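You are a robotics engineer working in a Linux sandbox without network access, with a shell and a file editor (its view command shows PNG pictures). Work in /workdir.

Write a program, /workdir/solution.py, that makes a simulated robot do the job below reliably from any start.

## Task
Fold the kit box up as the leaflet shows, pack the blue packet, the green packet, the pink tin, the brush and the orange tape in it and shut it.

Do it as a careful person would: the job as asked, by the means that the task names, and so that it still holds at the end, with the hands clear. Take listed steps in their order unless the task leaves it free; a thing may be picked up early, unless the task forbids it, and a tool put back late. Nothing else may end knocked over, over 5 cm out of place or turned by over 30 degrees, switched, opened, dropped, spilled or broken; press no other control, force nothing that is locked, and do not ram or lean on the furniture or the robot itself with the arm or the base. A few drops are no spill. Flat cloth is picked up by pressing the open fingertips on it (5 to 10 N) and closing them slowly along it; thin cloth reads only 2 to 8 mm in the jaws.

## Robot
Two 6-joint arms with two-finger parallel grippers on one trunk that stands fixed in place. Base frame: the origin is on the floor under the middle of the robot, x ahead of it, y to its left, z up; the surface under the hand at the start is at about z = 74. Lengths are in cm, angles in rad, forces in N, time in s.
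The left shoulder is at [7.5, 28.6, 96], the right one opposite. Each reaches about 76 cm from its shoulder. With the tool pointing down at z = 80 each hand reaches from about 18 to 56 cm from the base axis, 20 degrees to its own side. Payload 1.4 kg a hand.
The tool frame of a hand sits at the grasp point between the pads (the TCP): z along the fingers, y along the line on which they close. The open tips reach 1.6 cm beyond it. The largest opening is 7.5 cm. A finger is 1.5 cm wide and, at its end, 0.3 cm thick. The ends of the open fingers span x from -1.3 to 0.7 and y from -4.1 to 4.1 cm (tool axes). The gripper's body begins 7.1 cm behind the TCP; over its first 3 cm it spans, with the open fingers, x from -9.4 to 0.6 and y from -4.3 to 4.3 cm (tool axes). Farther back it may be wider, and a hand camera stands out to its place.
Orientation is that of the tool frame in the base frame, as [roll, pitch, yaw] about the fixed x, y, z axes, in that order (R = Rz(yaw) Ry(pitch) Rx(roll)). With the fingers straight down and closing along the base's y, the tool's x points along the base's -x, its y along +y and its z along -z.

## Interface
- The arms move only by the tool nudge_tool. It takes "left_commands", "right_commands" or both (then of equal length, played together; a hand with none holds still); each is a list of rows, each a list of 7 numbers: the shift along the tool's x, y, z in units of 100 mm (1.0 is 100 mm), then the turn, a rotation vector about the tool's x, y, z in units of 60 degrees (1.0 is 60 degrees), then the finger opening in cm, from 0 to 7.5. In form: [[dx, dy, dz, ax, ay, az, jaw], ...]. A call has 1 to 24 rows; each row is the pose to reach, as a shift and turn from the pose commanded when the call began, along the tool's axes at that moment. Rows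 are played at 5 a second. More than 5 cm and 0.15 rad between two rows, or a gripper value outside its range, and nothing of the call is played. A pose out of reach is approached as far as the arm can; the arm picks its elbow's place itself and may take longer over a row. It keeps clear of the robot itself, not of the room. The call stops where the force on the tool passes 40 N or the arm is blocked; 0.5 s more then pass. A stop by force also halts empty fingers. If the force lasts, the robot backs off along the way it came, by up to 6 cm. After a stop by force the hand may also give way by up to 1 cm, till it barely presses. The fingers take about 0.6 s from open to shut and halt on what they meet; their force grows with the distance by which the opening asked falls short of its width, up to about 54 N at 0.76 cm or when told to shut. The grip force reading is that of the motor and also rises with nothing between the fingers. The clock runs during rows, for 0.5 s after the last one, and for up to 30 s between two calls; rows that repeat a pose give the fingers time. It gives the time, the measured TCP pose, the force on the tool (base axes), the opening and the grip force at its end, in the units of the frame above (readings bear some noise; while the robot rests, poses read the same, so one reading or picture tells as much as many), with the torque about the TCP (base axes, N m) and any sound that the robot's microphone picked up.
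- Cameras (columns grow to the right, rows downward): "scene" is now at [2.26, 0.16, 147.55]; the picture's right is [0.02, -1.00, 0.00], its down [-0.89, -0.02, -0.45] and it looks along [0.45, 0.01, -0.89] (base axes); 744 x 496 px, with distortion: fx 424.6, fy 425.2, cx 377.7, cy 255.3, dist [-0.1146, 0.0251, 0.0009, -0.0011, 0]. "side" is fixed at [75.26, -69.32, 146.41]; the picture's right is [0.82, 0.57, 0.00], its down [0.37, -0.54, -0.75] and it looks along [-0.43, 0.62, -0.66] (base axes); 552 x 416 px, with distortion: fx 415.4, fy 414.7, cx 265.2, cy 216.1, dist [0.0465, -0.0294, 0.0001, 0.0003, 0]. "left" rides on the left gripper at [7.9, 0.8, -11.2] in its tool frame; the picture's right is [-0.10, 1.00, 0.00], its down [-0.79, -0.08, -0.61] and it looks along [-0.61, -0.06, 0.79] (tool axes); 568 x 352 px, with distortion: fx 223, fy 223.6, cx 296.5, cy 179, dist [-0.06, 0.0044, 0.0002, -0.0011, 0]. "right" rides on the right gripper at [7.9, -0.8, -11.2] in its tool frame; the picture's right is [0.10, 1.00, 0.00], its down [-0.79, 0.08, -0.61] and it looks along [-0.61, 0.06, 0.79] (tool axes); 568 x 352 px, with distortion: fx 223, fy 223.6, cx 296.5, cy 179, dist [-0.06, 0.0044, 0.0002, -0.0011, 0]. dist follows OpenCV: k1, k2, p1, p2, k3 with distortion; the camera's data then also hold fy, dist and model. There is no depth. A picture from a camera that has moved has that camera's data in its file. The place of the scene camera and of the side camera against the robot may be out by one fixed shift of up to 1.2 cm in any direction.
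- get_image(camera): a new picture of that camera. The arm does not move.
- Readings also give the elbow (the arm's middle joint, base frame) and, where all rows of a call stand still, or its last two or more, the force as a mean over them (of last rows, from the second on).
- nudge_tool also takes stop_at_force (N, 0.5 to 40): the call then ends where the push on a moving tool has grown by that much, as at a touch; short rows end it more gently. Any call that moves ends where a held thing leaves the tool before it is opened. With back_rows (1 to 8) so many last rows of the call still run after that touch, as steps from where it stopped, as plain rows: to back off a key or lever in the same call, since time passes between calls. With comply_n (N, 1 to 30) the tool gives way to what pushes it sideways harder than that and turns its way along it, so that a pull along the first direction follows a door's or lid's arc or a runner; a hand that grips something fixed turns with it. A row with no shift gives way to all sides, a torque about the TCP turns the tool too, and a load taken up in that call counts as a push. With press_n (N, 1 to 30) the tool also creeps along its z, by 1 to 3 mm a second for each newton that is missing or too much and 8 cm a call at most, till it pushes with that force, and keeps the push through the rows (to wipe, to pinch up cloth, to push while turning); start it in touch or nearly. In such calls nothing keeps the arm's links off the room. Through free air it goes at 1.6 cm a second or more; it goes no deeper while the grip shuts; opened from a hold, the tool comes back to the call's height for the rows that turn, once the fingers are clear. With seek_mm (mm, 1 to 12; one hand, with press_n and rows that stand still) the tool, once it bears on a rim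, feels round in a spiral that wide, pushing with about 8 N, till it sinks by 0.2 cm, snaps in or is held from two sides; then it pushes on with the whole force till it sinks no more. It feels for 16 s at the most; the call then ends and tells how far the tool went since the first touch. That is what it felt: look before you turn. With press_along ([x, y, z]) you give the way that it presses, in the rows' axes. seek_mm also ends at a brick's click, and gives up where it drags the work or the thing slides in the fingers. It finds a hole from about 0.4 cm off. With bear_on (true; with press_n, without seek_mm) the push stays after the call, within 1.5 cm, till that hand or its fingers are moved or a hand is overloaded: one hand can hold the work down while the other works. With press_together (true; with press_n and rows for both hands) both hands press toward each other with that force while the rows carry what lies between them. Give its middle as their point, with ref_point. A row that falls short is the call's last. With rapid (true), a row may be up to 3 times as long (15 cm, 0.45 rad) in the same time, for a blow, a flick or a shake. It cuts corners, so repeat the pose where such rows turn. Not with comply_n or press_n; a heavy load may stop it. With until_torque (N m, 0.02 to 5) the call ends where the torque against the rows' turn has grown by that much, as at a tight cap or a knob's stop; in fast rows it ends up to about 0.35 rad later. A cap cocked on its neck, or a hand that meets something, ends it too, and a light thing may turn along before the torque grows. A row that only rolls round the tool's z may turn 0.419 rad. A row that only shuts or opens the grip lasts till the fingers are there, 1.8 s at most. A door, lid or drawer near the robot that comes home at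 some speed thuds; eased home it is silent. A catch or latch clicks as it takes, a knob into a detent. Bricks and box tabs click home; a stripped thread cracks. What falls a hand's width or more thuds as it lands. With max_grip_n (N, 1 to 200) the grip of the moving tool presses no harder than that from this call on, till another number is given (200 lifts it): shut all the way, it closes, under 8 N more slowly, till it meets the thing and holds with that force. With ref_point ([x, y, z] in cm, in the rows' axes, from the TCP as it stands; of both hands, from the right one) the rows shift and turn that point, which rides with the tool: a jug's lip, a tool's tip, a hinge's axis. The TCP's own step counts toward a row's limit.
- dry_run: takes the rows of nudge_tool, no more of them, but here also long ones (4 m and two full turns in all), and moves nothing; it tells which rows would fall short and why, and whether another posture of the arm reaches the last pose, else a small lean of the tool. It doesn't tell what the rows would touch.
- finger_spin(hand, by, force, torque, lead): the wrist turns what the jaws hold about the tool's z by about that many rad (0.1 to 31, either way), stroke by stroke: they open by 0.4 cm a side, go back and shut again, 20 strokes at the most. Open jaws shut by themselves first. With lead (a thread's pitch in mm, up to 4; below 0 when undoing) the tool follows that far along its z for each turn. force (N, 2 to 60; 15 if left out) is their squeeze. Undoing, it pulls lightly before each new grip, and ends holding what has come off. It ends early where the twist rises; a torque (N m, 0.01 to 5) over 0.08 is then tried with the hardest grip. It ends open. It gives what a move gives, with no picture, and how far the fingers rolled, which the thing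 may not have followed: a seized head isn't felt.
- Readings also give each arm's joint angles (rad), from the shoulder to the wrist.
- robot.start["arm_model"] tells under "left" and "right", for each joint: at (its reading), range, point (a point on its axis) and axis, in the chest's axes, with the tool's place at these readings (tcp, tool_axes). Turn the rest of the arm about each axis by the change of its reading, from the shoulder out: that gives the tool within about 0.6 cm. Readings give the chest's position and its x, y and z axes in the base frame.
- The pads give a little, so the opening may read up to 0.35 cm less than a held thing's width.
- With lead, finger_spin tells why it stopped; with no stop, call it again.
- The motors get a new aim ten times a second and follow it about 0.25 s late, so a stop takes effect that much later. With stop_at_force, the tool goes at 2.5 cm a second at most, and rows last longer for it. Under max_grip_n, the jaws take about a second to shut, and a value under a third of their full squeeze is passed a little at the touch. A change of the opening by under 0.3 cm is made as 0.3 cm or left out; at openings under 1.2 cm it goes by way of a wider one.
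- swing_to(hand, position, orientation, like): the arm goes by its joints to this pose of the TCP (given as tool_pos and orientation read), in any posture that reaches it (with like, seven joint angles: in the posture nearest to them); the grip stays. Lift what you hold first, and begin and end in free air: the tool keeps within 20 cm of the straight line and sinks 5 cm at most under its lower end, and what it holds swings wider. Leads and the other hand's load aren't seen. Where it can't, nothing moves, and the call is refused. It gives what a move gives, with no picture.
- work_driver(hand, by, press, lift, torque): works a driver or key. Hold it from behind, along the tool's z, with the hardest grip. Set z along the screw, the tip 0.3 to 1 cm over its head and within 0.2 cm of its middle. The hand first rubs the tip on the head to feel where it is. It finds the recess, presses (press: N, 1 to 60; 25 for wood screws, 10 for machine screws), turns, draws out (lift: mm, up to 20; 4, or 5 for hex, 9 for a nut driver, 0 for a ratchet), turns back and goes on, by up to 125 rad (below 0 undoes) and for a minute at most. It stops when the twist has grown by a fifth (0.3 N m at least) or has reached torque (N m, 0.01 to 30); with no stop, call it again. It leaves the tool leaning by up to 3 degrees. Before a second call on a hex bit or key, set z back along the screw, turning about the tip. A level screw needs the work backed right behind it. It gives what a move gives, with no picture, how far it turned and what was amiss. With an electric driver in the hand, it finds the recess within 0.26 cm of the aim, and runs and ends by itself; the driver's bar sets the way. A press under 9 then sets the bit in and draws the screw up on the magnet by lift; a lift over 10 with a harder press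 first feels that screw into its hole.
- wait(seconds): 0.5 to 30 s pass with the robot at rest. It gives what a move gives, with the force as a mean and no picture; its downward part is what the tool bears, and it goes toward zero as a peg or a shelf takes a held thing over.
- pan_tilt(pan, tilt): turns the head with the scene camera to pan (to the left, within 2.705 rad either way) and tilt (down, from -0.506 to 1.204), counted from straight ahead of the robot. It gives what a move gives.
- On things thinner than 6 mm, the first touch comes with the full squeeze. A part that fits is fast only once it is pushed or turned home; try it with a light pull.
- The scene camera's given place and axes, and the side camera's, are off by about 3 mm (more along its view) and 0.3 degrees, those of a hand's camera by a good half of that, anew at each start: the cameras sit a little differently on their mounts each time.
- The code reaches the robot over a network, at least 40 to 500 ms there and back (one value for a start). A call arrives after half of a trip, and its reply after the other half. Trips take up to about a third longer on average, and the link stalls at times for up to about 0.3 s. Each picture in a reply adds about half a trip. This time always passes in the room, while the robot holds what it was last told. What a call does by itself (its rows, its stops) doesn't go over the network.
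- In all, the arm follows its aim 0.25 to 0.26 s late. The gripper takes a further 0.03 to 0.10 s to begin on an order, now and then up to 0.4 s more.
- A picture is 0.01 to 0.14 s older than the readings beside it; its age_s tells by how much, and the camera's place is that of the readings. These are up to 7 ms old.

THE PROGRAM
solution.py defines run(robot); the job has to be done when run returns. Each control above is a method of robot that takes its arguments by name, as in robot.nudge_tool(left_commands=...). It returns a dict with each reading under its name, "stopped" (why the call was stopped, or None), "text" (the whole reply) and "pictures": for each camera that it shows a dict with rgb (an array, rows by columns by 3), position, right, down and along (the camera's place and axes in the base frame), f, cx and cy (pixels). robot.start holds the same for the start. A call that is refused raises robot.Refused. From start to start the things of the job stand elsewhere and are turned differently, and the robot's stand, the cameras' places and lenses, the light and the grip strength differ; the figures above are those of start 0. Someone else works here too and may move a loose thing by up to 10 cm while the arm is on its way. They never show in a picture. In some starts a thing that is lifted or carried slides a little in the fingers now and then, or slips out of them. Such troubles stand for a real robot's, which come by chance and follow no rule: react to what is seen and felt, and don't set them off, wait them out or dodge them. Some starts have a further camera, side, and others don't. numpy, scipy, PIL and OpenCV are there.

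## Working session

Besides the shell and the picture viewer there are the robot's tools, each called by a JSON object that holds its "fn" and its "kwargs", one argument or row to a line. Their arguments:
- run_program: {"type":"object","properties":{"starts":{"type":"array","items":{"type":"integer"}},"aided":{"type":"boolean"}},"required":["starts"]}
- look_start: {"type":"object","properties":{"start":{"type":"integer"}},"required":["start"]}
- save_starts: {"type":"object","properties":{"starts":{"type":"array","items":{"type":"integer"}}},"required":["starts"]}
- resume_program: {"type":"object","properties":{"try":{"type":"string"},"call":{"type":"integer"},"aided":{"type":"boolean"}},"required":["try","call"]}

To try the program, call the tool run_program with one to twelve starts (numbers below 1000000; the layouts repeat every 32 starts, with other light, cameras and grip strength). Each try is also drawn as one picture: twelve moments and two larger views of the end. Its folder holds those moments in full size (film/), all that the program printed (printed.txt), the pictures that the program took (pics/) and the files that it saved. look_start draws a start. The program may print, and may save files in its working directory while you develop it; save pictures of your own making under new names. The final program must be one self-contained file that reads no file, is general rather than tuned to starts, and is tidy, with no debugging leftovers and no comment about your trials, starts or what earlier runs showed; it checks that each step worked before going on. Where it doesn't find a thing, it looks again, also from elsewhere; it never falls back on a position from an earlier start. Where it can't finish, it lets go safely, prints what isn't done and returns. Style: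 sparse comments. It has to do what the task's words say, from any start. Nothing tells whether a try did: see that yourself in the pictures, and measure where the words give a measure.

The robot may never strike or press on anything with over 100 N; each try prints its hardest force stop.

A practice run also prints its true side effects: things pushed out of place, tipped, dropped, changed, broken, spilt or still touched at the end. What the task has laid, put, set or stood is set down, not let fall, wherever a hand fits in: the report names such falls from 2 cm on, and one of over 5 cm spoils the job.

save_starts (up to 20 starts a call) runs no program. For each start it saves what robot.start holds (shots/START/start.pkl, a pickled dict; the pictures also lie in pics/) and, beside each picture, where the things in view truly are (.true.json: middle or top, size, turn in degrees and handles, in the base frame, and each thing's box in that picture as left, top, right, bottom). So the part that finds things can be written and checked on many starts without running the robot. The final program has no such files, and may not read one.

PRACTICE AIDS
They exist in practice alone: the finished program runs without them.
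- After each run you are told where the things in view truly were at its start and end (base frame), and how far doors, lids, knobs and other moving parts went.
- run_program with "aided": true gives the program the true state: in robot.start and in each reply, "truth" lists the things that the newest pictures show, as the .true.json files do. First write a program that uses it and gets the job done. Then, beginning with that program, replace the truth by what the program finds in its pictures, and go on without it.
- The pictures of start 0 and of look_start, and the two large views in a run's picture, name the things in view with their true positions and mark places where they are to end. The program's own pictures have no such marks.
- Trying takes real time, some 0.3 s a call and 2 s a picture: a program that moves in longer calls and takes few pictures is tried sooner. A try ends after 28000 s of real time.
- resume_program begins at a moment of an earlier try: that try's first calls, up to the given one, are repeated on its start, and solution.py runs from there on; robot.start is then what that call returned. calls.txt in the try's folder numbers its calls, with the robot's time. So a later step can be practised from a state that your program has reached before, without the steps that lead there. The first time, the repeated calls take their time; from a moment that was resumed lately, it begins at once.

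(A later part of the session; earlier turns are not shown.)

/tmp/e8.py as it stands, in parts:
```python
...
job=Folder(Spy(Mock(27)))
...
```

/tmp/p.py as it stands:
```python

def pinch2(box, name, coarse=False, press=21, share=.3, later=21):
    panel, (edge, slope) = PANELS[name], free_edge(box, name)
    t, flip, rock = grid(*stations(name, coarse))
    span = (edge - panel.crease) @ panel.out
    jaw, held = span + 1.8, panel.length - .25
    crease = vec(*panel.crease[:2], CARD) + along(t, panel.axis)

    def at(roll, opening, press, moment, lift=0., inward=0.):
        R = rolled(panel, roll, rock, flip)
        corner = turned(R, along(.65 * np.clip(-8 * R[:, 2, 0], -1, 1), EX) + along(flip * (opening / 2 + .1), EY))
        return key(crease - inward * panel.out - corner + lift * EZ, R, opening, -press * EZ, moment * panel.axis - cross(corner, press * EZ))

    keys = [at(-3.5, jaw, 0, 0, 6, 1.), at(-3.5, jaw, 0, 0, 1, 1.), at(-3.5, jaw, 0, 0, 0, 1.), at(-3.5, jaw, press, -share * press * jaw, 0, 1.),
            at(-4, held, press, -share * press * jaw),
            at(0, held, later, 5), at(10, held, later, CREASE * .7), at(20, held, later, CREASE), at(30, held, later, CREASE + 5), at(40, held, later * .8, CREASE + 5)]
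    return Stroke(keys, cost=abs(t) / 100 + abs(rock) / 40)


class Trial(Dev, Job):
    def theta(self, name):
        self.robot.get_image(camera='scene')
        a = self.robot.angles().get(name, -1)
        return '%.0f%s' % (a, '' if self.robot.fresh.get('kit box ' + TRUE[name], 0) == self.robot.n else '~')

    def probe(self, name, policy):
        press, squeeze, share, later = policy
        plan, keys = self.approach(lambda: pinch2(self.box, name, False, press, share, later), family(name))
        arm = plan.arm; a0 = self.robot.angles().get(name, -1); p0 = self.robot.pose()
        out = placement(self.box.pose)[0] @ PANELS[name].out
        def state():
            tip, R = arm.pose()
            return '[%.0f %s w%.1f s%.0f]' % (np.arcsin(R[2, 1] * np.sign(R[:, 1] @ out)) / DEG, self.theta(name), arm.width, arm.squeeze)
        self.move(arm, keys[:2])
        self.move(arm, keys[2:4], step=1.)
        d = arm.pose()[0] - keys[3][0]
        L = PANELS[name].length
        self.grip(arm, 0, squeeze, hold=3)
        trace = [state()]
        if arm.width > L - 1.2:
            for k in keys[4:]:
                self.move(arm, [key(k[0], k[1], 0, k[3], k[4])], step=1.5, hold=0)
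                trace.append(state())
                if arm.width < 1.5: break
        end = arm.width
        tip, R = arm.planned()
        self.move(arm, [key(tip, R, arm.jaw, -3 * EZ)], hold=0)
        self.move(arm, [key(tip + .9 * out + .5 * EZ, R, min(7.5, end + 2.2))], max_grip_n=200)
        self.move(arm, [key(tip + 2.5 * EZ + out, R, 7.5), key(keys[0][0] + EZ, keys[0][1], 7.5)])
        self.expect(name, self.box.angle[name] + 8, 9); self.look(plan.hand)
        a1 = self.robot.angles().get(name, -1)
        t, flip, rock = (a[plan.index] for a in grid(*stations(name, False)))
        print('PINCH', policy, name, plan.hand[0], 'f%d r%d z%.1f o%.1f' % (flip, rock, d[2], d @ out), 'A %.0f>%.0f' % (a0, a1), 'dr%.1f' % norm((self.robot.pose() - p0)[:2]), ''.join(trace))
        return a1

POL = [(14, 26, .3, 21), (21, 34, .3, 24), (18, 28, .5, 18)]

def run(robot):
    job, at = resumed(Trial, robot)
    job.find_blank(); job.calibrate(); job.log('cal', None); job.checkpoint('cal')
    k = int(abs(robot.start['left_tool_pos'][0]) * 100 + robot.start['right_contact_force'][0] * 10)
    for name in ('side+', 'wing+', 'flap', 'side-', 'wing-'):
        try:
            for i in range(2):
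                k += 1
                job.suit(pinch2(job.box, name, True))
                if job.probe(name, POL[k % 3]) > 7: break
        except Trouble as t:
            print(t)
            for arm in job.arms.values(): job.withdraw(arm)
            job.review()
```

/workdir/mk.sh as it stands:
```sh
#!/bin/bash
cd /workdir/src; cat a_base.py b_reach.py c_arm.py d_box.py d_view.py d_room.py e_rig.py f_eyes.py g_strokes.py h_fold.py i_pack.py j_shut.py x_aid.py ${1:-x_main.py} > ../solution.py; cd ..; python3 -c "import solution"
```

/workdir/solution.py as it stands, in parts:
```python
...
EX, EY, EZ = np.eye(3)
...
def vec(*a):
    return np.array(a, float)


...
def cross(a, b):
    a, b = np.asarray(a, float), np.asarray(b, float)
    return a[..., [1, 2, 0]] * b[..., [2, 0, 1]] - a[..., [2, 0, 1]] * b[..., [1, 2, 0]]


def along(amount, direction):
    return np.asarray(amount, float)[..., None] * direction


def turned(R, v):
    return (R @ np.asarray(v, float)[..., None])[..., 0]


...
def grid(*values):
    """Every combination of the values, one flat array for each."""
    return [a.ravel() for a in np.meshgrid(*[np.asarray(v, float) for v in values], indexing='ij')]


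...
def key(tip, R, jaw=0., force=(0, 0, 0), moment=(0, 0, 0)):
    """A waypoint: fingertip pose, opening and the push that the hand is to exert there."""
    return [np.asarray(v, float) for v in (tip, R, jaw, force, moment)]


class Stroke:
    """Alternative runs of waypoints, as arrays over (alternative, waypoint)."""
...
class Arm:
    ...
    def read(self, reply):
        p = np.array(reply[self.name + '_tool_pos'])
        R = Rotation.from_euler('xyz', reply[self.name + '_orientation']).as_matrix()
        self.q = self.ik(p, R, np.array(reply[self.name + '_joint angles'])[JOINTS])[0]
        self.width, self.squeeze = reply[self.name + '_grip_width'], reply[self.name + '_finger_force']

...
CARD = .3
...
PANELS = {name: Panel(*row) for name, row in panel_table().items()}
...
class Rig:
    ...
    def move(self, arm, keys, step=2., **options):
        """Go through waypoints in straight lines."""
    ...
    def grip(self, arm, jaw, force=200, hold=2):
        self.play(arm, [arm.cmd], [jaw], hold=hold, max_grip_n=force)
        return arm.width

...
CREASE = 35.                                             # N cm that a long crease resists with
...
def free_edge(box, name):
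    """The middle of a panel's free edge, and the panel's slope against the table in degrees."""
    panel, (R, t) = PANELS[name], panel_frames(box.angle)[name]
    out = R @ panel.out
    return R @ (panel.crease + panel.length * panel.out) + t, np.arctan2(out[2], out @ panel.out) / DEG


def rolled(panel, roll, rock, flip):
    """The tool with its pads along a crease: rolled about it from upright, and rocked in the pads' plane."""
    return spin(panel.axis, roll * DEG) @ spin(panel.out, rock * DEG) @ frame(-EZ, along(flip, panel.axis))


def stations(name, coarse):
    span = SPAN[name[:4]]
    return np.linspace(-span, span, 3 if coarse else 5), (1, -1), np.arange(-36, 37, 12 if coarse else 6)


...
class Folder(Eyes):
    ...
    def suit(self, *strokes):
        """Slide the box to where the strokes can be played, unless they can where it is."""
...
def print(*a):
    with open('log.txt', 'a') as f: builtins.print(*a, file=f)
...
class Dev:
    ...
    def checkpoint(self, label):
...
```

{"fn": "run_program", "kwargs": {
  "starts": [12,4,10,21,16,30],
  "aided": true
}}

```text
start 12: the program ran to its end; ended at 139 s after 87 calls; force stops 1, the hardest at 40 N; side effects: none; picture: runs/068_start12/film.png
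truly, at the start (base frame, cm): kit box middle [40.5, -7.0, 74.1], turned 1.0 degrees; blue packet middle [65.3, -30.3, 74.9], turned -83.0 degrees; kit box inside top [40.5, -6.9, 74.3], turned 1.0 degrees; green packet middle [30.5, -34.2, 74.9], turned -124.0 degrees; pink tin middle [51.6, -34.0, 74.8], turned 94.0 degrees; brush middle [43.1, 39.7, 74.9], turned -75.0 degrees; orange tape middle [44.0, 49.0, 74.9], turned 101.0 degrees; kit box lid flap middle [39.8, 26.7, 74.1], turned to 0.0 degrees (shut 90.0, open 0.0); clamp bar middle [55.0, -74.0, 74.5], turned 0.0 degrees; kit box left lid wing middle [28.3, 16.0, 74.1], turned to 0.0 degrees (shut 90.0, open 0.0); kit box inner wall middle [40.8, -24.5, 74.1], turned to -0.0 degrees (shut 90.0, open 0.0); kit box lid middle [40.0, 15.9, 74.1], turned to 0.0 degrees (shut 90.0, open 0.0); kit box wall top middle [40.7, -21.6, 74.1], turned to -0.0 degrees (shut 90.0, open 0.0); kit box left front ear middle [28.0, -19.0, 74.1], turned to -0.0 degrees (shut 90.0, open 0.0); kit box front wall middle [40.7, -18.7, 74.1], turned to -0.0 degrees (shut 90.0, open 0.0); kit box right lid wing middle [51.7, 16.5, 74.1], turned to 0.0 degrees (shut 90.0, open 0.0)
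truly, at the end (base frame, cm): kit box middle [40.9, -7.1, 74.1], turned 2.0 degrees; blue packet middle [65.3, -30.3, 74.9], turned -83.0 degrees; kit box inside top [40.9, -7.0, 74.3], turned 2.0 degrees; green packet middle [30.5, -34.2, 74.9], turned -124.0 degrees; pink tin middle [51.6, -34.0, 74.8], turned 94.0 degrees; brush middle [43.1, 39.7, 74.9], turned -75.0 degrees; orange tape middle [44.0, 49.0, 74.9], turned 101.0 degrees; kit box left front ear middle [28.6, -19.2, 74.2], turned to 0.1 degrees (shut 90.0, open 0.0); kit box lid flap middle [39.9, 26.5, 74.2], turned to 0.3 degrees (shut 90.0, open 0.0); kit box inner wall middle [41.5, -24.6, 74.2], turned to -0.0 degrees (shut 90.0, open 0.0); kit box left lid wing middle [28.6, 15.8, 74.2], turned to 0.1 degrees (shut 90.0, open 0.0); kit box wall top middle [41.4, -21.7, 74.2], turned to -0.0 degrees (shut 90.0, open 0.0); kit box front wall middle [41.3, -18.9, 74.2], turned to 0.0 degrees (shut 90.0, open 0.0); kit box lid middle [40.3, 15.8, 74.2], turned to 0.0 degrees (shut 90.0, open 0.0); kit box left side middle [28.2, -7.5, 74.2], turned to 0.0 degrees (shut 90.0, open 0.0)
truly, parts that move: kit box lid flap turns from 90 (shut) to 0 (open) degrees: 0 at the start, 0 to 0.3 on the way, 0.3 at the end; kit box left lid wing turns from 90 (shut) to 0 (open) degrees: 0 at the start, 0 to 0.1 on the way, 0.1 at the end; kit box inner wall turns from 90 (shut) to 0 (open) degrees: -0 at the start, -0 to -0 on the way, -0 at the end; kit box lid turns from 90 (shut) to 0 (open) degrees: 0 at the start, -0.1 to 0 on the way, 0 at the end; kit box wall top turns from 90 (shut) to 0 (open) degrees: -0 at the start, -0 to -0 on the way, -0 at the end; kit box left front ear turns from 90 (shut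) to 0 (open) degrees: -0 at the start, -0 to 0.1 on the way, 0.1 at the end; kit box front wall turns from 90 (shut) to 0 (open) degrees: -0 at the start, -0 to 0.1 on the way, 0 at the end; kit box right lid wing turns from 90 (shut) to 0 (open) degrees: 0 at the start, -0.2 to 3.2 on the way, -0.1 at the end

start 4: the program ran to its end; ended at 168 s after 115 calls; force stops 0; side effects: none; picture: runs/068_start4/film.png
truly, at the start (base frame, cm): kit box middle [47.6, -4.0, 74.1], turned 2.0 degrees; blue packet middle [66.5, -30.0, 74.9], turned -73.0 degrees; kit box inside top [47.6, -3.8, 74.3], turned 2.0 degrees; green packet middle [56.8, -35.4, 74.9], turned 11.0 degrees; pink tin middle [48.4, -46.1, 74.8], turned 81.0 degrees; brush middle [48.3, 37.9, 74.9], turned 5.0 degrees; orange tape middle [63.0, 34.1, 74.9], turned -2.0 degrees; kit box lid flap middle [46.7, 29.7, 74.1], turned to 0.0 degrees (shut 90.0, open 0.0); kit box left lid wing middle [35.3, 18.9, 74.1], turned to 0.0 degrees (shut 90.0, open 0.0); kit box lid middle [47.0, 18.9, 74.1], turned to 0.0 degrees (shut 90.0, open 0.0); kit box left front ear middle [35.3, -16.1, 74.1], turned to -0.0 degrees (shut 90.0, open 0.0); kit box inner wall middle [48.1, -21.5, 74.1], turned to -0.0 degrees (shut 90.0, open 0.0); kit box right lid wing middle [58.7, 19.6, 74.1], turned to 0.0 degrees (shut 90.0, open 0.0); kit box wall top middle [48.0, -18.6, 74.1], turned to -0.0 degrees (shut 90.0, open 0.0)
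truly, at the end (base frame, cm): kit box middle [47.7, -4.1, 74.1], turned 2.0 degrees; blue packet middle [66.5, -30.0, 74.9], turned -73.0 degrees; kit box inside top [47.7, -4.0, 74.3], turned 2.0 degrees; green packet middle [56.8, -35.4, 74.9], turned 11.0 degrees; pink tin middle [48.4, -46.1, 74.8], turned 81.0 degrees; brush middle [48.3, 37.9, 74.9], turned 5.0 degrees; orange tape middle [63.0, 34.1, 74.9], turned -2.0 degrees; kit box left lid wing middle [35.4, 18.8, 74.2], turned to 0.1 degrees (shut 90.0, open 0.0); kit box left front ear middle [35.4, -16.2, 74.2], turned to 0.0 degrees (shut 90.0, open 0.0); kit box lid flap middle [46.9, 29.5, 74.7], turned to 15.7 degrees (shut 90.0, open 0.0); kit box inner wall middle [48.2, -21.6, 74.2], turned to 0.0 degrees (shut 90.0, open 0.0); kit box wall top middle [48.1, -18.7, 74.2], turned to 0.0 degrees (shut 90.0, open 0.0); kit box lid middle [47.1, 18.8, 74.1], turned to -0.0 degrees (shut 90.0, open 0.0); kit box front wall middle [48.1, -15.9, 74.2], turned to 0.2 degrees (shut 90.0, open 0.0); kit box left back ear middle [34.7, 7.2, 74.2], turned to 0.2 degrees (shut 90.0, open 0.0); kit box left side middle [35.0, -4.5, 74.2], turned to 0.1 degrees (shut 90.0, open 0.0)
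truly, parts that move: kit box lid flap turns from 90 (shut) to 0 (open) degrees: 0 at the start, 0 to 46.5 on the way, 15.7 at the end; kit box left lid wing turns from 90 (shut) to 0 (open) degrees: 0 at the start, 0 to 0.1 on the way, 0.1 at the end; kit box lid turns from 90 (shut) to 0 (open) degrees: 0 at the start, -0.1 to 0 on the way, -0 at the end; kit box left front ear turns from 90 (shut) to 0 (open) degrees: -0 at the start, -0 to -0 on the way, 0 at the end; kit box inner wall turns from 90 (shut) to 0 (open) degrees: -0 at the start, -0 to -0 on the way, 0 at the end; kit box right lid wing turns from 90 (shut) to 0 (open) degrees: 0 at the start, 0 to 0.2 on the way, 0.2 at the end; kit box wall top turns from 90 (shut) to 0 (open) degrees: -0 at the start, -0 to -0 on the way, 0 at the end; kit box front wall turns from 90 (shut) to 0 (open) degrees: -0 at the start, -0 to 0.4 on the way, 0.2 at the end

start 10: the program ran to its end; ended at 151 s after 99 calls; force stops 1, the hardest at 40 N; side effects: none; picture: runs/068_start10/film.png
truly, at the start (base frame, cm): kit box middle [33.9, -0.1, 74.1], turned -9.0 degrees; blue packet middle [60.6, -29.5, 74.9], turned -49.0 degrees; kit box inside top [33.9, 0.0, 74.3], turned -9.0 degrees; green packet middle [36.3, -29.5, 74.9], turned 38.0 degrees; pink tin middle [28.3, -23.9, 74.8], turned 86.0 degrees; brush middle [24.5, 41.5, 74.9], turned -112.0 degrees; orange tape middle [44.3, 43.9, 74.9], turned 87.0 degrees; kit box back wall middle [35.7, 11.4, 74.1], turned to -0.0 degrees (shut 90.0, open 0.0); kit box left back ear middle [23.1, 13.3, 74.1], turned to 0.0 degrees (shut 90.0, open 0.0); kit box lid middle [37.4, 22.5, 74.1], turned to 0.0 degrees (shut 90.0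, open 0.0); kit box left lid wing middle [25.9, 24.6, 74.1], turned to 0.0 degrees (shut 90.0, open 0.0); kit box left side middle [21.3, 1.8, 74.1], turned to 0.0 degrees (shut 90.0, open 0.0); kit box right back ear middle [48.2, 9.4, 74.1], turned to 0.0 degrees (shut 90.0, open 0.0); kit box left front ear middle [19.6, -9.8, 74.1], turned to -0.0 degrees (shut 90.0, open 0.0); kit box front wall middle [32.1, -11.7, 74.1], turned to -0.0 degrees (shut 90.0, open 0.0); kit box wall top middle [31.7, -14.6, 74.1], turned to -0.0 degrees (shut 90.0, open 0.0)
truly, at the end (base frame, cm): kit box middle [35.5, -0.4, 74.1], turned -9.0 degrees; blue packet middle [60.6, -29.5, 74.9], turned -49.0 degrees; kit box inside top [35.5, -0.2, 74.3], turned -9.0 degrees; green packet middle [36.3, -29.5, 74.9], turned 38.0 degrees; pink tin middle [28.3, -23.9, 74.8], turned 86.0 degrees; brush middle [24.5, 41.5, 74.9], turned -112.0 degrees; orange tape middle [44.3, 43.9, 74.9], turned 87.0 degrees; kit box left lid wing middle [27.6, 24.4, 74.2], turned to 1.0 degrees (shut 90.0, open 0.0); kit box lid flap middle [40.8, 32.9, 74.2], turned to 0.3 degrees (shut 90.0, open 0.0); kit box inner wall middle [32.7, -17.6, 74.2], turned to 0.0 degrees (shut 90.0, open 0.0); kit box lid middle [39.1, 22.2, 74.1], turned to -0.0 degrees (shut 90.0, open 0.0); kit box wall top middle [33.2, -14.8, 74.2], turned to 0.0 degrees (shut 90.0, open 0.0); kit box left back ear middle [24.8, 13.1, 74.2], turned to 0.1 degrees (shut 90.0, open 0.0); kit box front wall middle [33.6, -12.0, 74.2], turned to 0.0 degrees (shut 90.0, open 0.0); kit box left front ear middle [21.1, -10.0, 74.2], turned to 0.0 degrees (shut 90.0, open 0.0); kit box back wall middle [37.3, 11.2, 74.1], turned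 to 0.0 degrees (shut 90.0, open 0.0)
truly, parts that move: kit box back wall turns from 90 (shut) to 0 (open) degrees: -0 at the start, -0.1 to 0.1 on the way, 0 at the end; kit box left back ear turns from 90 (shut) to 0 (open) degrees: 0 at the start, 0 to 0.1 on the way, 0.1 at the end; kit box lid turns from 90 (shut) to 0 (open) degrees: 0 at the start, -0.1 to 0.1 on the way, -0 at the end; kit box left lid wing turns from 90 (shut) to 0 (open) degrees: 0 at the start, 0 to 2.2 on the way, 1 at the end; kit box left side turns from 90 (shut) to 0 (open) degrees: 0 at the start, 0 to 0.1 on the way, 0.1 at the end; kit box right back ear turns from 90 (shut) to 0 (open) degrees: 0 at the start, 0 to 0.1 on the way, 0.1 at the end; kit box left front ear turns from 90 (shut) to 0 (open) degrees: -0 at the start, -0 to -0 on the way, 0 at the end; kit box front wall turns from 90 (shut) to 0 (open) degrees: -0 at the start, -0 to 0.1 on the way, 0 at the end

start 21: the program ran to its end; ended at 145 s after 102 calls; force stops 0; side effects: none; picture: runs/068_start21/film.png
truly, at the start (base frame, cm): kit box middle [39.3, 18.6, 74.1], turned 6.0 degrees; blue packet middle [32.4, -18.5, 74.9], turned 136.0 degrees; kit box inside top [39.2, 18.8, 74.3], turned 6.0 degrees; green packet middle [59.5, -16.2, 74.9], turned -135.0 degrees; pink tin middle [64.9, -0.4, 74.8], turned 26.0 degrees; brush middle [25.1, 59.6, 74.9], turned -101.0 degrees; orange tape middle [35.6, 64.0, 74.9], turned -97.0 degrees; kit box left lid wing middle [25.2, 40.5, 74.1], turned to 0.0 degrees (shut 90.0, open 0.0); kit box lid flap middle [35.7, 52.1, 74.1], turned to 0.0 degrees (shut 90.0, open 0.0); kit box lid middle [36.9, 41.4, 74.1], turned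 to 0.0 degrees (shut 90.0, open 0.0); clamp bar middle [50.0, -54.0, 74.5], turned 0.0 degrees; kit box left back ear middle [25.4, 28.9, 74.1], turned to 0.0 degrees (shut 90.0, open 0.0); kit box back wall middle [38.0, 30.3, 74.1], turned to -0.0 degrees (shut 90.0, open 0.0); kit box right lid wing middle [48.5, 43.0, 74.1], turned to 0.0 degrees (shut 90.0, open 0.0); purple swatch middle [41.0, -71.0, 74.4], turned -90.0 degrees; kit box left side middle [26.6, 17.3, 74.1], turned to 0.0 degrees (shut 90.0, open 0.0)
truly, at the end (base frame, cm): kit box middle [39.3, 18.4, 74.2], turned 6.0 degrees; blue packet middle [32.4, -18.5, 74.9], turned 136.0 degrees; kit box inside top [39.3, 18.6, 74.3], turned 6.0 degrees; green packet middle [59.5, -16.2, 74.9], turned -135.0 degrees; pink tin middle [64.9, -0.4, 74.8], turned 26.0 degrees; brush middle [25.1, 59.6, 74.9], turned -101.0 degrees; orange tape middle [35.6, 64.0, 74.9], turned -97.0 degrees; kit box left lid wing middle [25.3, 40.4, 74.2], turned to 0.1 degrees (shut 90.0, open 0.0); kit box left back ear middle [25.5, 28.7, 74.2], turned to 0.1 degrees (shut 90.0, open 0.0); kit box lid middle [36.9, 41.2, 74.1], turned to 0.0 degrees (shut 90.0, open 0.0); kit box lid flap middle [35.8, 51.8, 74.9], turned to 20.9 degrees (shut 90.0, open 0.0); kit box back wall middle [38.1, 30.1, 74.2], turned to -0.0 degrees (shut 90.0, open 0.0); kit box left side middle [26.6, 17.1, 74.2], turned to 0.1 degrees (shut 90.0, open 0.0); kit box right lid wing middle [48.5, 42.8, 74.2], turned to 0.2 degrees (shut 90.0, open 0.0); kit box right back ear middle [50.7, 31.4, 74.2], turned to 0.5 degrees (shut 90.0, open 0.0); clamp bar middle [50.0, -54.0, 74.5], turned 0.0 degrees
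truly, parts that move: kit box left lid wing turns from 90 (shut) to 0 (open) degrees: 0 at the start, 0 to 0.1 on the way, 0.1 at the end; kit box lid flap turns from 90 (shut) to 0 (open) degrees: 0 at the start, 0 to 47.4 on the way, 20.9 at the end; kit box lid turns from 90 (shut) to 0 (open) degrees: 0 at the start, -0.1 to 0 on the way, 0 at the end; kit box left back ear turns from 90 (shut) to 0 (open) degrees: 0 at the start, 0 to 0.1 on the way, 0.1 at the end; kit box back wall turns from 90 (shut) to 0 (open) degrees: -0 at the start, -0 to 0.1 on the way, -0 at the end; kit box right lid wing turns from 90 (shut) to 0 (open) degrees: 0 at the start, 0 to 0.2 on the way, 0.2 at the end; kit box left side turns from 90 (shut) to 0 (open) degrees: 0 at the start, 0 to 0.1 on the way, 0.1 at the end; kit box right back ear turns from 90 (shut) to 0 (open) degrees: 0 at the start, 0 to 0.5 on the way, 0.5 at the end

start 16: the program ran to its end; ended at 232 s after 152 calls; force stops 0; side effects: none; picture: runs/068_start16/film.png
truly, at the start (base frame, cm): kit box middle [50.7, -9.8, 74.1], turned 23.0 degrees; blue packet middle [42.8, -36.9, 74.9], turned -142.0 degrees; kit box inside top [50.6, -9.6, 74.3], turned 23.0 degrees; green packet middle [78.0, -31.6, 74.9], turned 78.0 degrees; pink tin middle [52.1, -37.9, 74.8], turned 66.0 degrees; brush middle [57.2, 32.4, 74.9], turned 28.0 degrees; orange tape middle [46.0, 47.1, 74.9], turned 151.0 degrees; kit box left side middle [39.0, -14.7, 74.1], turned to 0.0 degrees (shut 90.0, open 0.0); kit box left front ear middle [43.6, -25.6, 74.1], turned to -0.0 degrees (shut 90.0, open 0.0); kit box left back ear middle [34.4, -4.0, 74.1], turned to 0.0 degrees (shut 90.0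, open 0.0); kit box front wall middle [55.3, -20.6, 74.1], turned to -0.0 degrees (shut 90.0, open 0.0); kit box wall top middle [56.4, -23.2, 74.1], turned to -0.0 degrees (shut 90.0, open 0.0); kit box back wall middle [46.1, 1.0, 74.1], turned to -0.0 degrees (shut 90.0, open 0.0); kit box inner wall middle [57.5, -25.8, 74.1], turned to -0.0 degrees (shut 90.0, open 0.0); kit box lid flap middle [37.5, 21.2, 74.1], turned to 0.0 degrees (shut 90.0, open 0.0); kit box left lid wing middle [30.8, 7.1, 74.1], turned to 0.0 degrees (shut 90.0, open 0.0)
truly, at the end (base frame, cm): kit box middle [54.1, -5.6, 74.1], turned 23.0 degrees; blue packet middle [42.8, -36.9, 74.9], turned -142.0 degrees; kit box inside top [54.0, -5.5, 74.3], turned 23.0 degrees; green packet middle [78.0, -31.6, 74.9], turned 78.0 degrees; pink tin middle [52.1, -37.9, 74.8], turned 66.0 degrees; brush middle [57.2, 32.4, 74.9], turned 28.0 degrees; orange tape middle [46.0, 47.1, 74.9], turned 151.0 degrees; kit box lid flap middle [41.1, 25.3, 74.9], turned to 20.2 degrees (shut 90.0, open 0.0); kit box left front ear middle [46.9, -21.4, 74.2], turned to 0.2 degrees (shut 90.0, open 0.0); kit box left lid wing middle [34.3, 11.3, 74.2], turned to 0.0 degrees (shut 90.0, open 0.0); kit box left side middle [42.3, -10.5, 74.2], turned to 0.3 degrees (shut 90.0, open 0.0); kit box lid middle [45.2, 15.5, 74.2], turned to -0.0 degrees (shut 90.0, open 0.0)
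truly, parts that move: kit box left side turns from 90 (shut) to 0 (open) degrees: 0 at the start, 0 to 0.3 on the way, 0.3 at the end; kit box left front ear turns from 90 (shut) to 0 (open) degrees: -0 at the start, -0 to 0.2 on the way, 0.2 at the end; kit box left back ear turns from 90 (shut) to 0 (open) degrees: 0 at the start, 0 to 0.2 on the way, 0.2 at the end; kit box front wall turns from 90 (shut) to 0 (open) degrees: -0 at the start, -0 to 0.2 on the way, 0.1 at the end; kit box wall top turns from 90 (shut) to 0 (open) degrees: -0 at the start, -0 to -0 on the way, 0 at the end; kit box back wall turns from 90 (shut) to 0 (open) degrees: -0 at the start, -0.1 to 0.2 on the way, 0 at the end; kit box inner wall turns from 90 (shut) to 0 (open) degrees: -0 at the start, -0 to -0 on the way, 0 at the end; kit box lid flap turns from 90 (shut) to 0 (open) degrees: 0 at the start, 0 to 46.7 on the way, 20.2 at the end

start 30: the program ran to its end; ended at 156 s after 112 calls; force stops 0; side effects: none; picture: runs/068_start30/film.png
truly, at the start (base frame, cm): kit box middle [46.6, 8.4, 74.1], turned -176.0 degrees; blue packet middle [37.9, -36.4, 74.9], turned 12.0 degrees; kit box inside top [46.7, 8.2, 74.3], turned -176.0 degrees; green packet middle [51.3, -35.0, 74.9], turned 3.0 degrees; pink tin middle [61.1, -31.7, 74.8], turned 164.0 degrees; brush middle [50.4, 57.9, 74.9], turned 32.0 degrees; orange tape middle [36.7, 47.9, 74.9], turned 126.0 degrees; clamp bar middle [60.0, -64.0, 74.5], turned 0.0 degrees; kit box lid flap middle [48.7, -25.3, 74.1], turned to 0.0 degrees (shut 90.0, open 0.0); kit box inner wall middle [45.6, 25.8, 74.1], turned to -0.0 degrees (shut 90.0, open 0.0); purple swatch middle [51.0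, -81.0, 74.4], turned -90.0 degrees; kit box wall top middle [45.7, 22.9, 74.1], turned to -0.0 degrees (shut 90.0, open 0.0); kit box right front ear middle [33.2, 19.3, 74.1], turned to -0.0 degrees (shut 90.0, open 0.0); kit box right lid wing middle [36.4, -15.6, 74.1], turned to 0.0 degrees (shut 90.0, open 0.0); kit box front wall middle [45.9, 20.1, 74.1], turned to -0.0 degrees (shut 90.0, open 0.0); kit box lid middle [48.1, -14.5, 74.1], turned to 0.0 degrees (shut 90.0, open 0.0)
truly, at the end (base frame, cm): kit box middle [40.9, 7.8, 74.1], turned -178.0 degrees; blue packet middle [37.9, -36.4, 74.9], turned 12.0 degrees; kit box inside top [40.9, 7.6, 74.3], turned -178.0 degrees; green packet middle [51.3, -35.0, 74.9], turned 3.0 degrees; pink tin middle [61.1, -31.7, 74.8], turned 164.0 degrees; brush middle [50.4, 57.9, 74.9], turned 32.0 degrees; orange tape middle [36.7, 47.9, 74.9], turned 126.0 degrees; kit box right front ear middle [27.8, 19.1, 74.2], turned to 0.2 degrees (shut 90.0, open 0.0); kit box inner wall middle [40.3, 25.3, 74.2], turned to -0.0 degrees (shut 90.0, open 0.0); kit box lid flap middle [42.0, -25.7, 74.8], turned to 18.5 degrees (shut 90.0, open 0.0); kit box wall top middle [40.4, 22.4, 74.2], turned to -0.0 degrees (shut 90.0, open 0.0); kit box right lid wing middle [30.0, -15.8, 74.2], turned to 0.1 degrees (shut 90.0, open 0.0); kit box front wall middle [40.5, 19.5, 74.2], turned to 0.0 degrees (shut 90.0, open 0.0); kit box lid middle [41.7, -15.1, 74.2], turned to -0.0 degrees (shut 90.0, open 0.0); kit box right side middle [28.2, 7.4, 74.2], turned to 0.2 degrees (shut 90.0, open 0.0); kit box left front ear middle [53.2, 20.0, 74.2], turned to 0.2 degrees (shut 90.0, open 0.0)
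truly, parts that move: kit box lid flap turns from 90 (shut) to 0 (open) degrees: 0 at the start, 0 to 44.7 on the way, 18.5 at the end; kit box inner wall turns from 90 (shut) to 0 (open) degrees: -0 at the start, -0 to -0 on the way, -0 at the end; kit box wall top turns from 90 (shut) to 0 (open) degrees: -0 at the start, -0 to -0 on the way, -0 at the end; kit box right front ear turns from 90 (shut) to 0 (open) degrees: -0 at the start, -0 to 0.2 on the way, 0.2 at the end; kit box right lid wing turns from 90 (shut) to 0 (open) degrees: 0 at the start, 0 to 0.1 on the way, 0.1 at the end; kit box front wall turns from 90 (shut) to 0 (open) degrees: -0 at the start, -0 to -0 on the way, 0 at the end; kit box lid turns from 90 (shut) to 0 (open) degrees: 0 at the start, 0 to 0 on the way, -0 at the end; kit box right side turns from 90 (shut) to 0 (open) degrees: 0 at the start, 0 to 0.2 on the way, 0.2 at the end
```

```bash
cd /workdir; for d in runs/068*; do echo == $d; cut -c1-260 $d/log.txt | grep -v "^the "; done
```

```text
== runs/068_start10
43 61s cal None | [34.  0. -9.]   
checkpoint cal call 44
no posture for the stroke
no posture for the stroke
PINCH (18, 28, 0.5, 18) flap l f-1 r-6 z-0.1 o-0.2 A 0>-0 dr0.2 [-3 2 w3.2 s27][-3 2 w2.7 s26][3 -0 w1.9 s0][11 -0 w0.0 s17]
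no posture for the stroke
81 120s slide l m6.5 [34.1 -0.  -0.2] [36.1 -0.  -0.2] | [36. -0. -9.]   
no posture for the stroke
    92 stopped in row 1 (left hand): the force on the tool passed its limit at 40 N (the readings are from after the stop); the commanded pose is now the measured one
== runs/068_start12
43 59s cal None | [41. -7.  1.] [ 0.6  0.4 -0.2]  
checkpoint cal call 44
no posture for the stroke
PINCH (18, 28, 0.5, 18) wing+ l f1 r6 z0.2 o-0.0 A 0>-0 dr0.1 [-2 3 w3.4 s24][-1 -0 w0.6 s4]
no posture for the stroke
no posture for the stroke
    79 stopped in row 2 (right hand): the force on the tool passed its limit at 40 N (the readings are from after the stop); the commanded pose is now the measured one
no posture for the stroke
== runs/068_start16
42 60s cal None | [ 51. -10.  22.] [ 0.8 -0.4 -0.6]  
checkpoint cal call 43
50 72s slide r m5.3 [ 51.5 -10.2   0.4] [43.5 -1.2  0.4] | [47. -5. 22.] [ 0.8 -0.3 -0.9]  
57 80s slide r m5.2 [46.8 -4.5  0.4] [42.8 -1.5  0.4] | [44. -2. 22.] [ 0.8 -0.3 -1. ]  
65 97s slide l m5.3 [44.1 -1.9  0.4] [42.1 -1.9  0.4] | [43. -2. 22.] [ 0.9 -0.4 -0.8]  
PINCH (18, 28, 0.5, 18) side+ l f-1 r-18 z0.3 o0.2 A 0>-0 dr1.0 [-2 2 w3.5 s25]
no posture for the stroke
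no posture for the stroke
90 139s slide l m6.4 [42.1 -2.4  0.4] [44.1 -2.4  0.4] | [44. -2. 22.] [ 0.9 -0.4 -0.8]  
PINCH (18, 28, 0.5, 18) flap l f-1 r-6 z-0.1 o0.1 A 0>20 dr0.3 [-2 2 w3.8 s26][-3 2 w3.5 s23][2 7 w3.4 s23][11 16 w3.4 s23][22 27 w3.4 s28][32 37 w3.4 s28][41 47 w3.4 s24]
121 180s slide l m4.7 [43.9 -2.2  0.4] [49.9 -5.2  0.4] | [49. -5. 22.] [ 1.  -0.5 -0.5]  fla 21~20
128 189s slide l m5.1 [48.7 -4.7  0.4] [50.7 -1.7  0.4] | [50. -3. 22.] [ 1.  -0.5 -0.9]  
no posture for the stroke
140 212s slide r m2.2 [50.1 -2.6  0.4] [54.1 -8.6  0.4] | [53. -6. 22.] [ 0.8 -0.4 -0.7]  
147 220s slide r m0.6 [52.8 -6.1  0.4] [54.8 -6.1  0.4] | [55. -6. 22.] [ 0.8 -0.5 -0.9]  
no posture for the stroke
== runs/068_start21
43 60s cal None | [39. 19.  6.] [-0.8  0.1  0. ]  
checkpoint cal call 44
PINCH (18, 28, 0.5, 18) side+ l f-1 r-6 z-0.2 o-0.1 A 0>0 dr0.0 [-2 2 w3.9 s24][-3 2 w3.3 s23][1 6 w3.3 s24][12 14 w3.3 s28][20 -0 w0.0 s9]
no posture for the stroke
no posture for the stroke
PINCH (18, 28, 0.5, 18) flap l f-1 r-6 z0.1 o0.2 A 0>21 dr0.2 [-3 2 w3.3 s24][-3 2 w3.1 s25][2 7 w3.0 s24][12 16 w3.0 s24][22 27 w3.0 s28][32 36 w2.9 s24][42 47 w2.6 s24]
no posture for the stroke
no posture for the stroke
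== runs/068_start30
42 53s cal None | [ 47.   8. 184.] [ 0.4 -0.1 -0.1]  
checkpoint cal call 43
no posture for the stroke
55 76s slide l m4.3 [47.   8.2  3.2] [45.   8.2  3.2] | [ 46.   8. 184.] [ 0.3 -0.2 -0.2]  
no posture for the stroke
PINCH (18, 28, 0.5, 18) flap r f1 r6 z0.3 o-0.1 A 0>18 dr0.8 [-3 1 w3.5 s24][-4 0 w3.0 s23][1 5 w2.9 s24][11 15 w2.9 s25][21 25 w2.8 s24][32 35 w2.8 s24][42 45 w2.8 s23]
92 128s slide l m4.5 [46.2  7.5  3.2] [42.2  7.5  3.2] | [ 44.   8. 183.]   fla 17~18
99 138s slide l m5.5 [43.8  7.7  3.2] [41.8  7.7  3.2] | [ 43.   8. 183.] [ 0.3 -0.1  0.5]  
106 145s slide l m5.5 [42.7  7.7  3.2] [40.7  7.7  3.2] | [ 41.   8. 182.] [ 0.3 -0.1  0.2]  
no posture for the stroke
no posture for the stroke
== runs/068_start4
42 58s cal None | [48. -4.  1.] [ 0.7 -0.1 -1.1]  
checkpoint cal call 43
51 77s slide l m4.9 [48.3 -4.1  0. ] [40.3 -7.1  0. ] | [44. -6.  1.] [ 0.7 -0.1 -0.6]  
58 88s slide l m5.5 [44.1 -6.   0. ] [40.1 -6.   0. ] | [41. -6.  2.] [ 0.6 -0.1 -0.5]  
65 96s slide l m6.5 [41.4 -6.2  0. ] [41.4 -9.2  0. ] | [42. -8.  2.] [ 0.7 -0.1 -0.7]  
no posture for the stroke
no posture for the stroke
PINCH (18, 28, 0.5, 18) flap l f-1 r-6 z0.4 o0.2 A 0>16 dr0.1 [-2 1 w3.8 s24][-4 0 w3.4 s23][2 6 w3.4 s24][12 16 w3.4 s26][22 26 w3.3 s25][32 36 w3.3 s25][43 46 w2.8 s21]
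102 149s slide l m3.4 [41.6 -8.2  0. ] [49.6 -5.2  0. ] | [47. -6.  2.] [ 0.7 -0.1 -0.5]  fla 15~16
109 157s slide l m4.8 [47.1 -5.9  0. ] [49.1 -2.9  0. ] | [48. -4.  1.] [ 0.7 -0.2 -0.9]  
no posture for the stroke
no posture for the stroke
```

```bash
cd /workdir; python3 - <<'E'
s=open('/tmp/p.py').read()
a=s.index('def pinch2'); b=s.index('class Trial')
s=s[:a]+'''def pinch2(box, name, coarse=False, pull=0., press=20):
    panel, (edge, slope) = PANELS[name], free_edge(box, name)
    t, flip, rock = grid(*stations(name, coarse))
    span = (edge - panel.crease) @ panel.out
    jaw, held = span + 1.7, panel.length - .4
    crease = vec(*panel.crease[:2], CARD) + along(t, panel.axis)

    def at(roll, opening, press, moment, lift=0., inward=0., pull=0.):
        R, force = rolled(panel, roll, rock, flip), -press * EZ - pull * panel.out
        corner = turned(R, along(.65 * np.clip(-8 * R[:, 2, 0], -1, 1), EX) + along(flip * (opening / 2 + .1), EY))
        return key(crease - inward * panel.out - corner + lift * EZ, R, opening, force, moment * panel.axis - cross(corner, press * EZ))

    keys = [at(-3.5, jaw, 0, 0, 6, .9), at(-3.5, jaw, 0, 0, 1, .9), at(-3.5, jaw, 0, 0, 0, .9), at(-3.5, jaw, press, -.3 * press * jaw, 0, .9),
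            at(-4, held, press, -.3 * press * held, pull=pull / 2),
            at(2, held, press, 12, pull=pull), at(12, held, press, CREASE * .9, pull=pull), at(22, held, press * .9, CREASE + 5, pull=pull), at(32, held, press * .75, CREASE + 10, pull=pull / 2)]
    return Stroke(keys, cost=abs(t) / 100 + abs(rock) / 40)


'''+s[b:]
s=s.replace("press, squeeze, share, later = policy","pull, squeeze, asks = policy").replace("pinch2(self.box, name, False, press, share, later)","pinch2(self.box, name, False, pull)")
a=s.index("        self.grip(arm, 0, squeeze, hold=3)"); b=s.index("        end = arm.width")
s=s[:a]+'''        self.move(arm, [key(*keys[4][:2], L - asks[0], *keys[4][3:])], step=.3, hold=3, max_grip_n=squeeze)
        trace = [state()]
        if arm.squeeze > 4:
            for k, ask in zip(keys[5:], asks[1:]):
                self.move(arm, [key(k[0], k[1], L - ask, k[3], k[4])], step=1.5, hold=0)
                trace.append(state())
                if arm.squeeze < 3: break
'''+s[b:]
s=s.replace("POL = [(14, 26, .3, 21), (21, 34, .3, 24), (18, 28, .5, 18)]","POL = [(0, 28, (.6, .95, 1.3, 1.3, 1.65)), (5, 28, (.6, .95, 1.3, 1.3, 1.65)), (3, 200, (.55, .9, .9, .9, .9))]")
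s=s.replace("job.suit(pinch2(job.box, name, True))","job.suit(pinch2(job.box, name, True, POL[k % 3][0]))").replace("> 7: break","> 4: break")
s=s.replace("print('PINCH', policy,","print('PINCH', policy[:2],")
s=s.replace("        try:\n            for i in range(2):\n                k += 1","        k += 1\n        try:\n            for i in range(2):\n                k += i")
s=s.replace("; job.checkpoint('cal')","")
open('/tmp/p.py','w').write(s)
E
./mk.sh /tmp/p.py; grep -n "Trial\|POL" solution.py | head
```

```text
2185:class Trial(Dev, Job):
2221:POL = [(0, 28, (.6, .95, 1.3, 1.3, 1.65)), (5, 28, (.6, .95, 1.3, 1.3, 1.65)), (3, 200, (.55, .9, .9, .9, .9))]
2224:    job, at = resumed(Trial, robot)
2232:                job.suit(pinch2(job.box, name, True, POL[k % 3][0]))
2233:                if job.probe(name, POL[k % 3]) > 4: break
```

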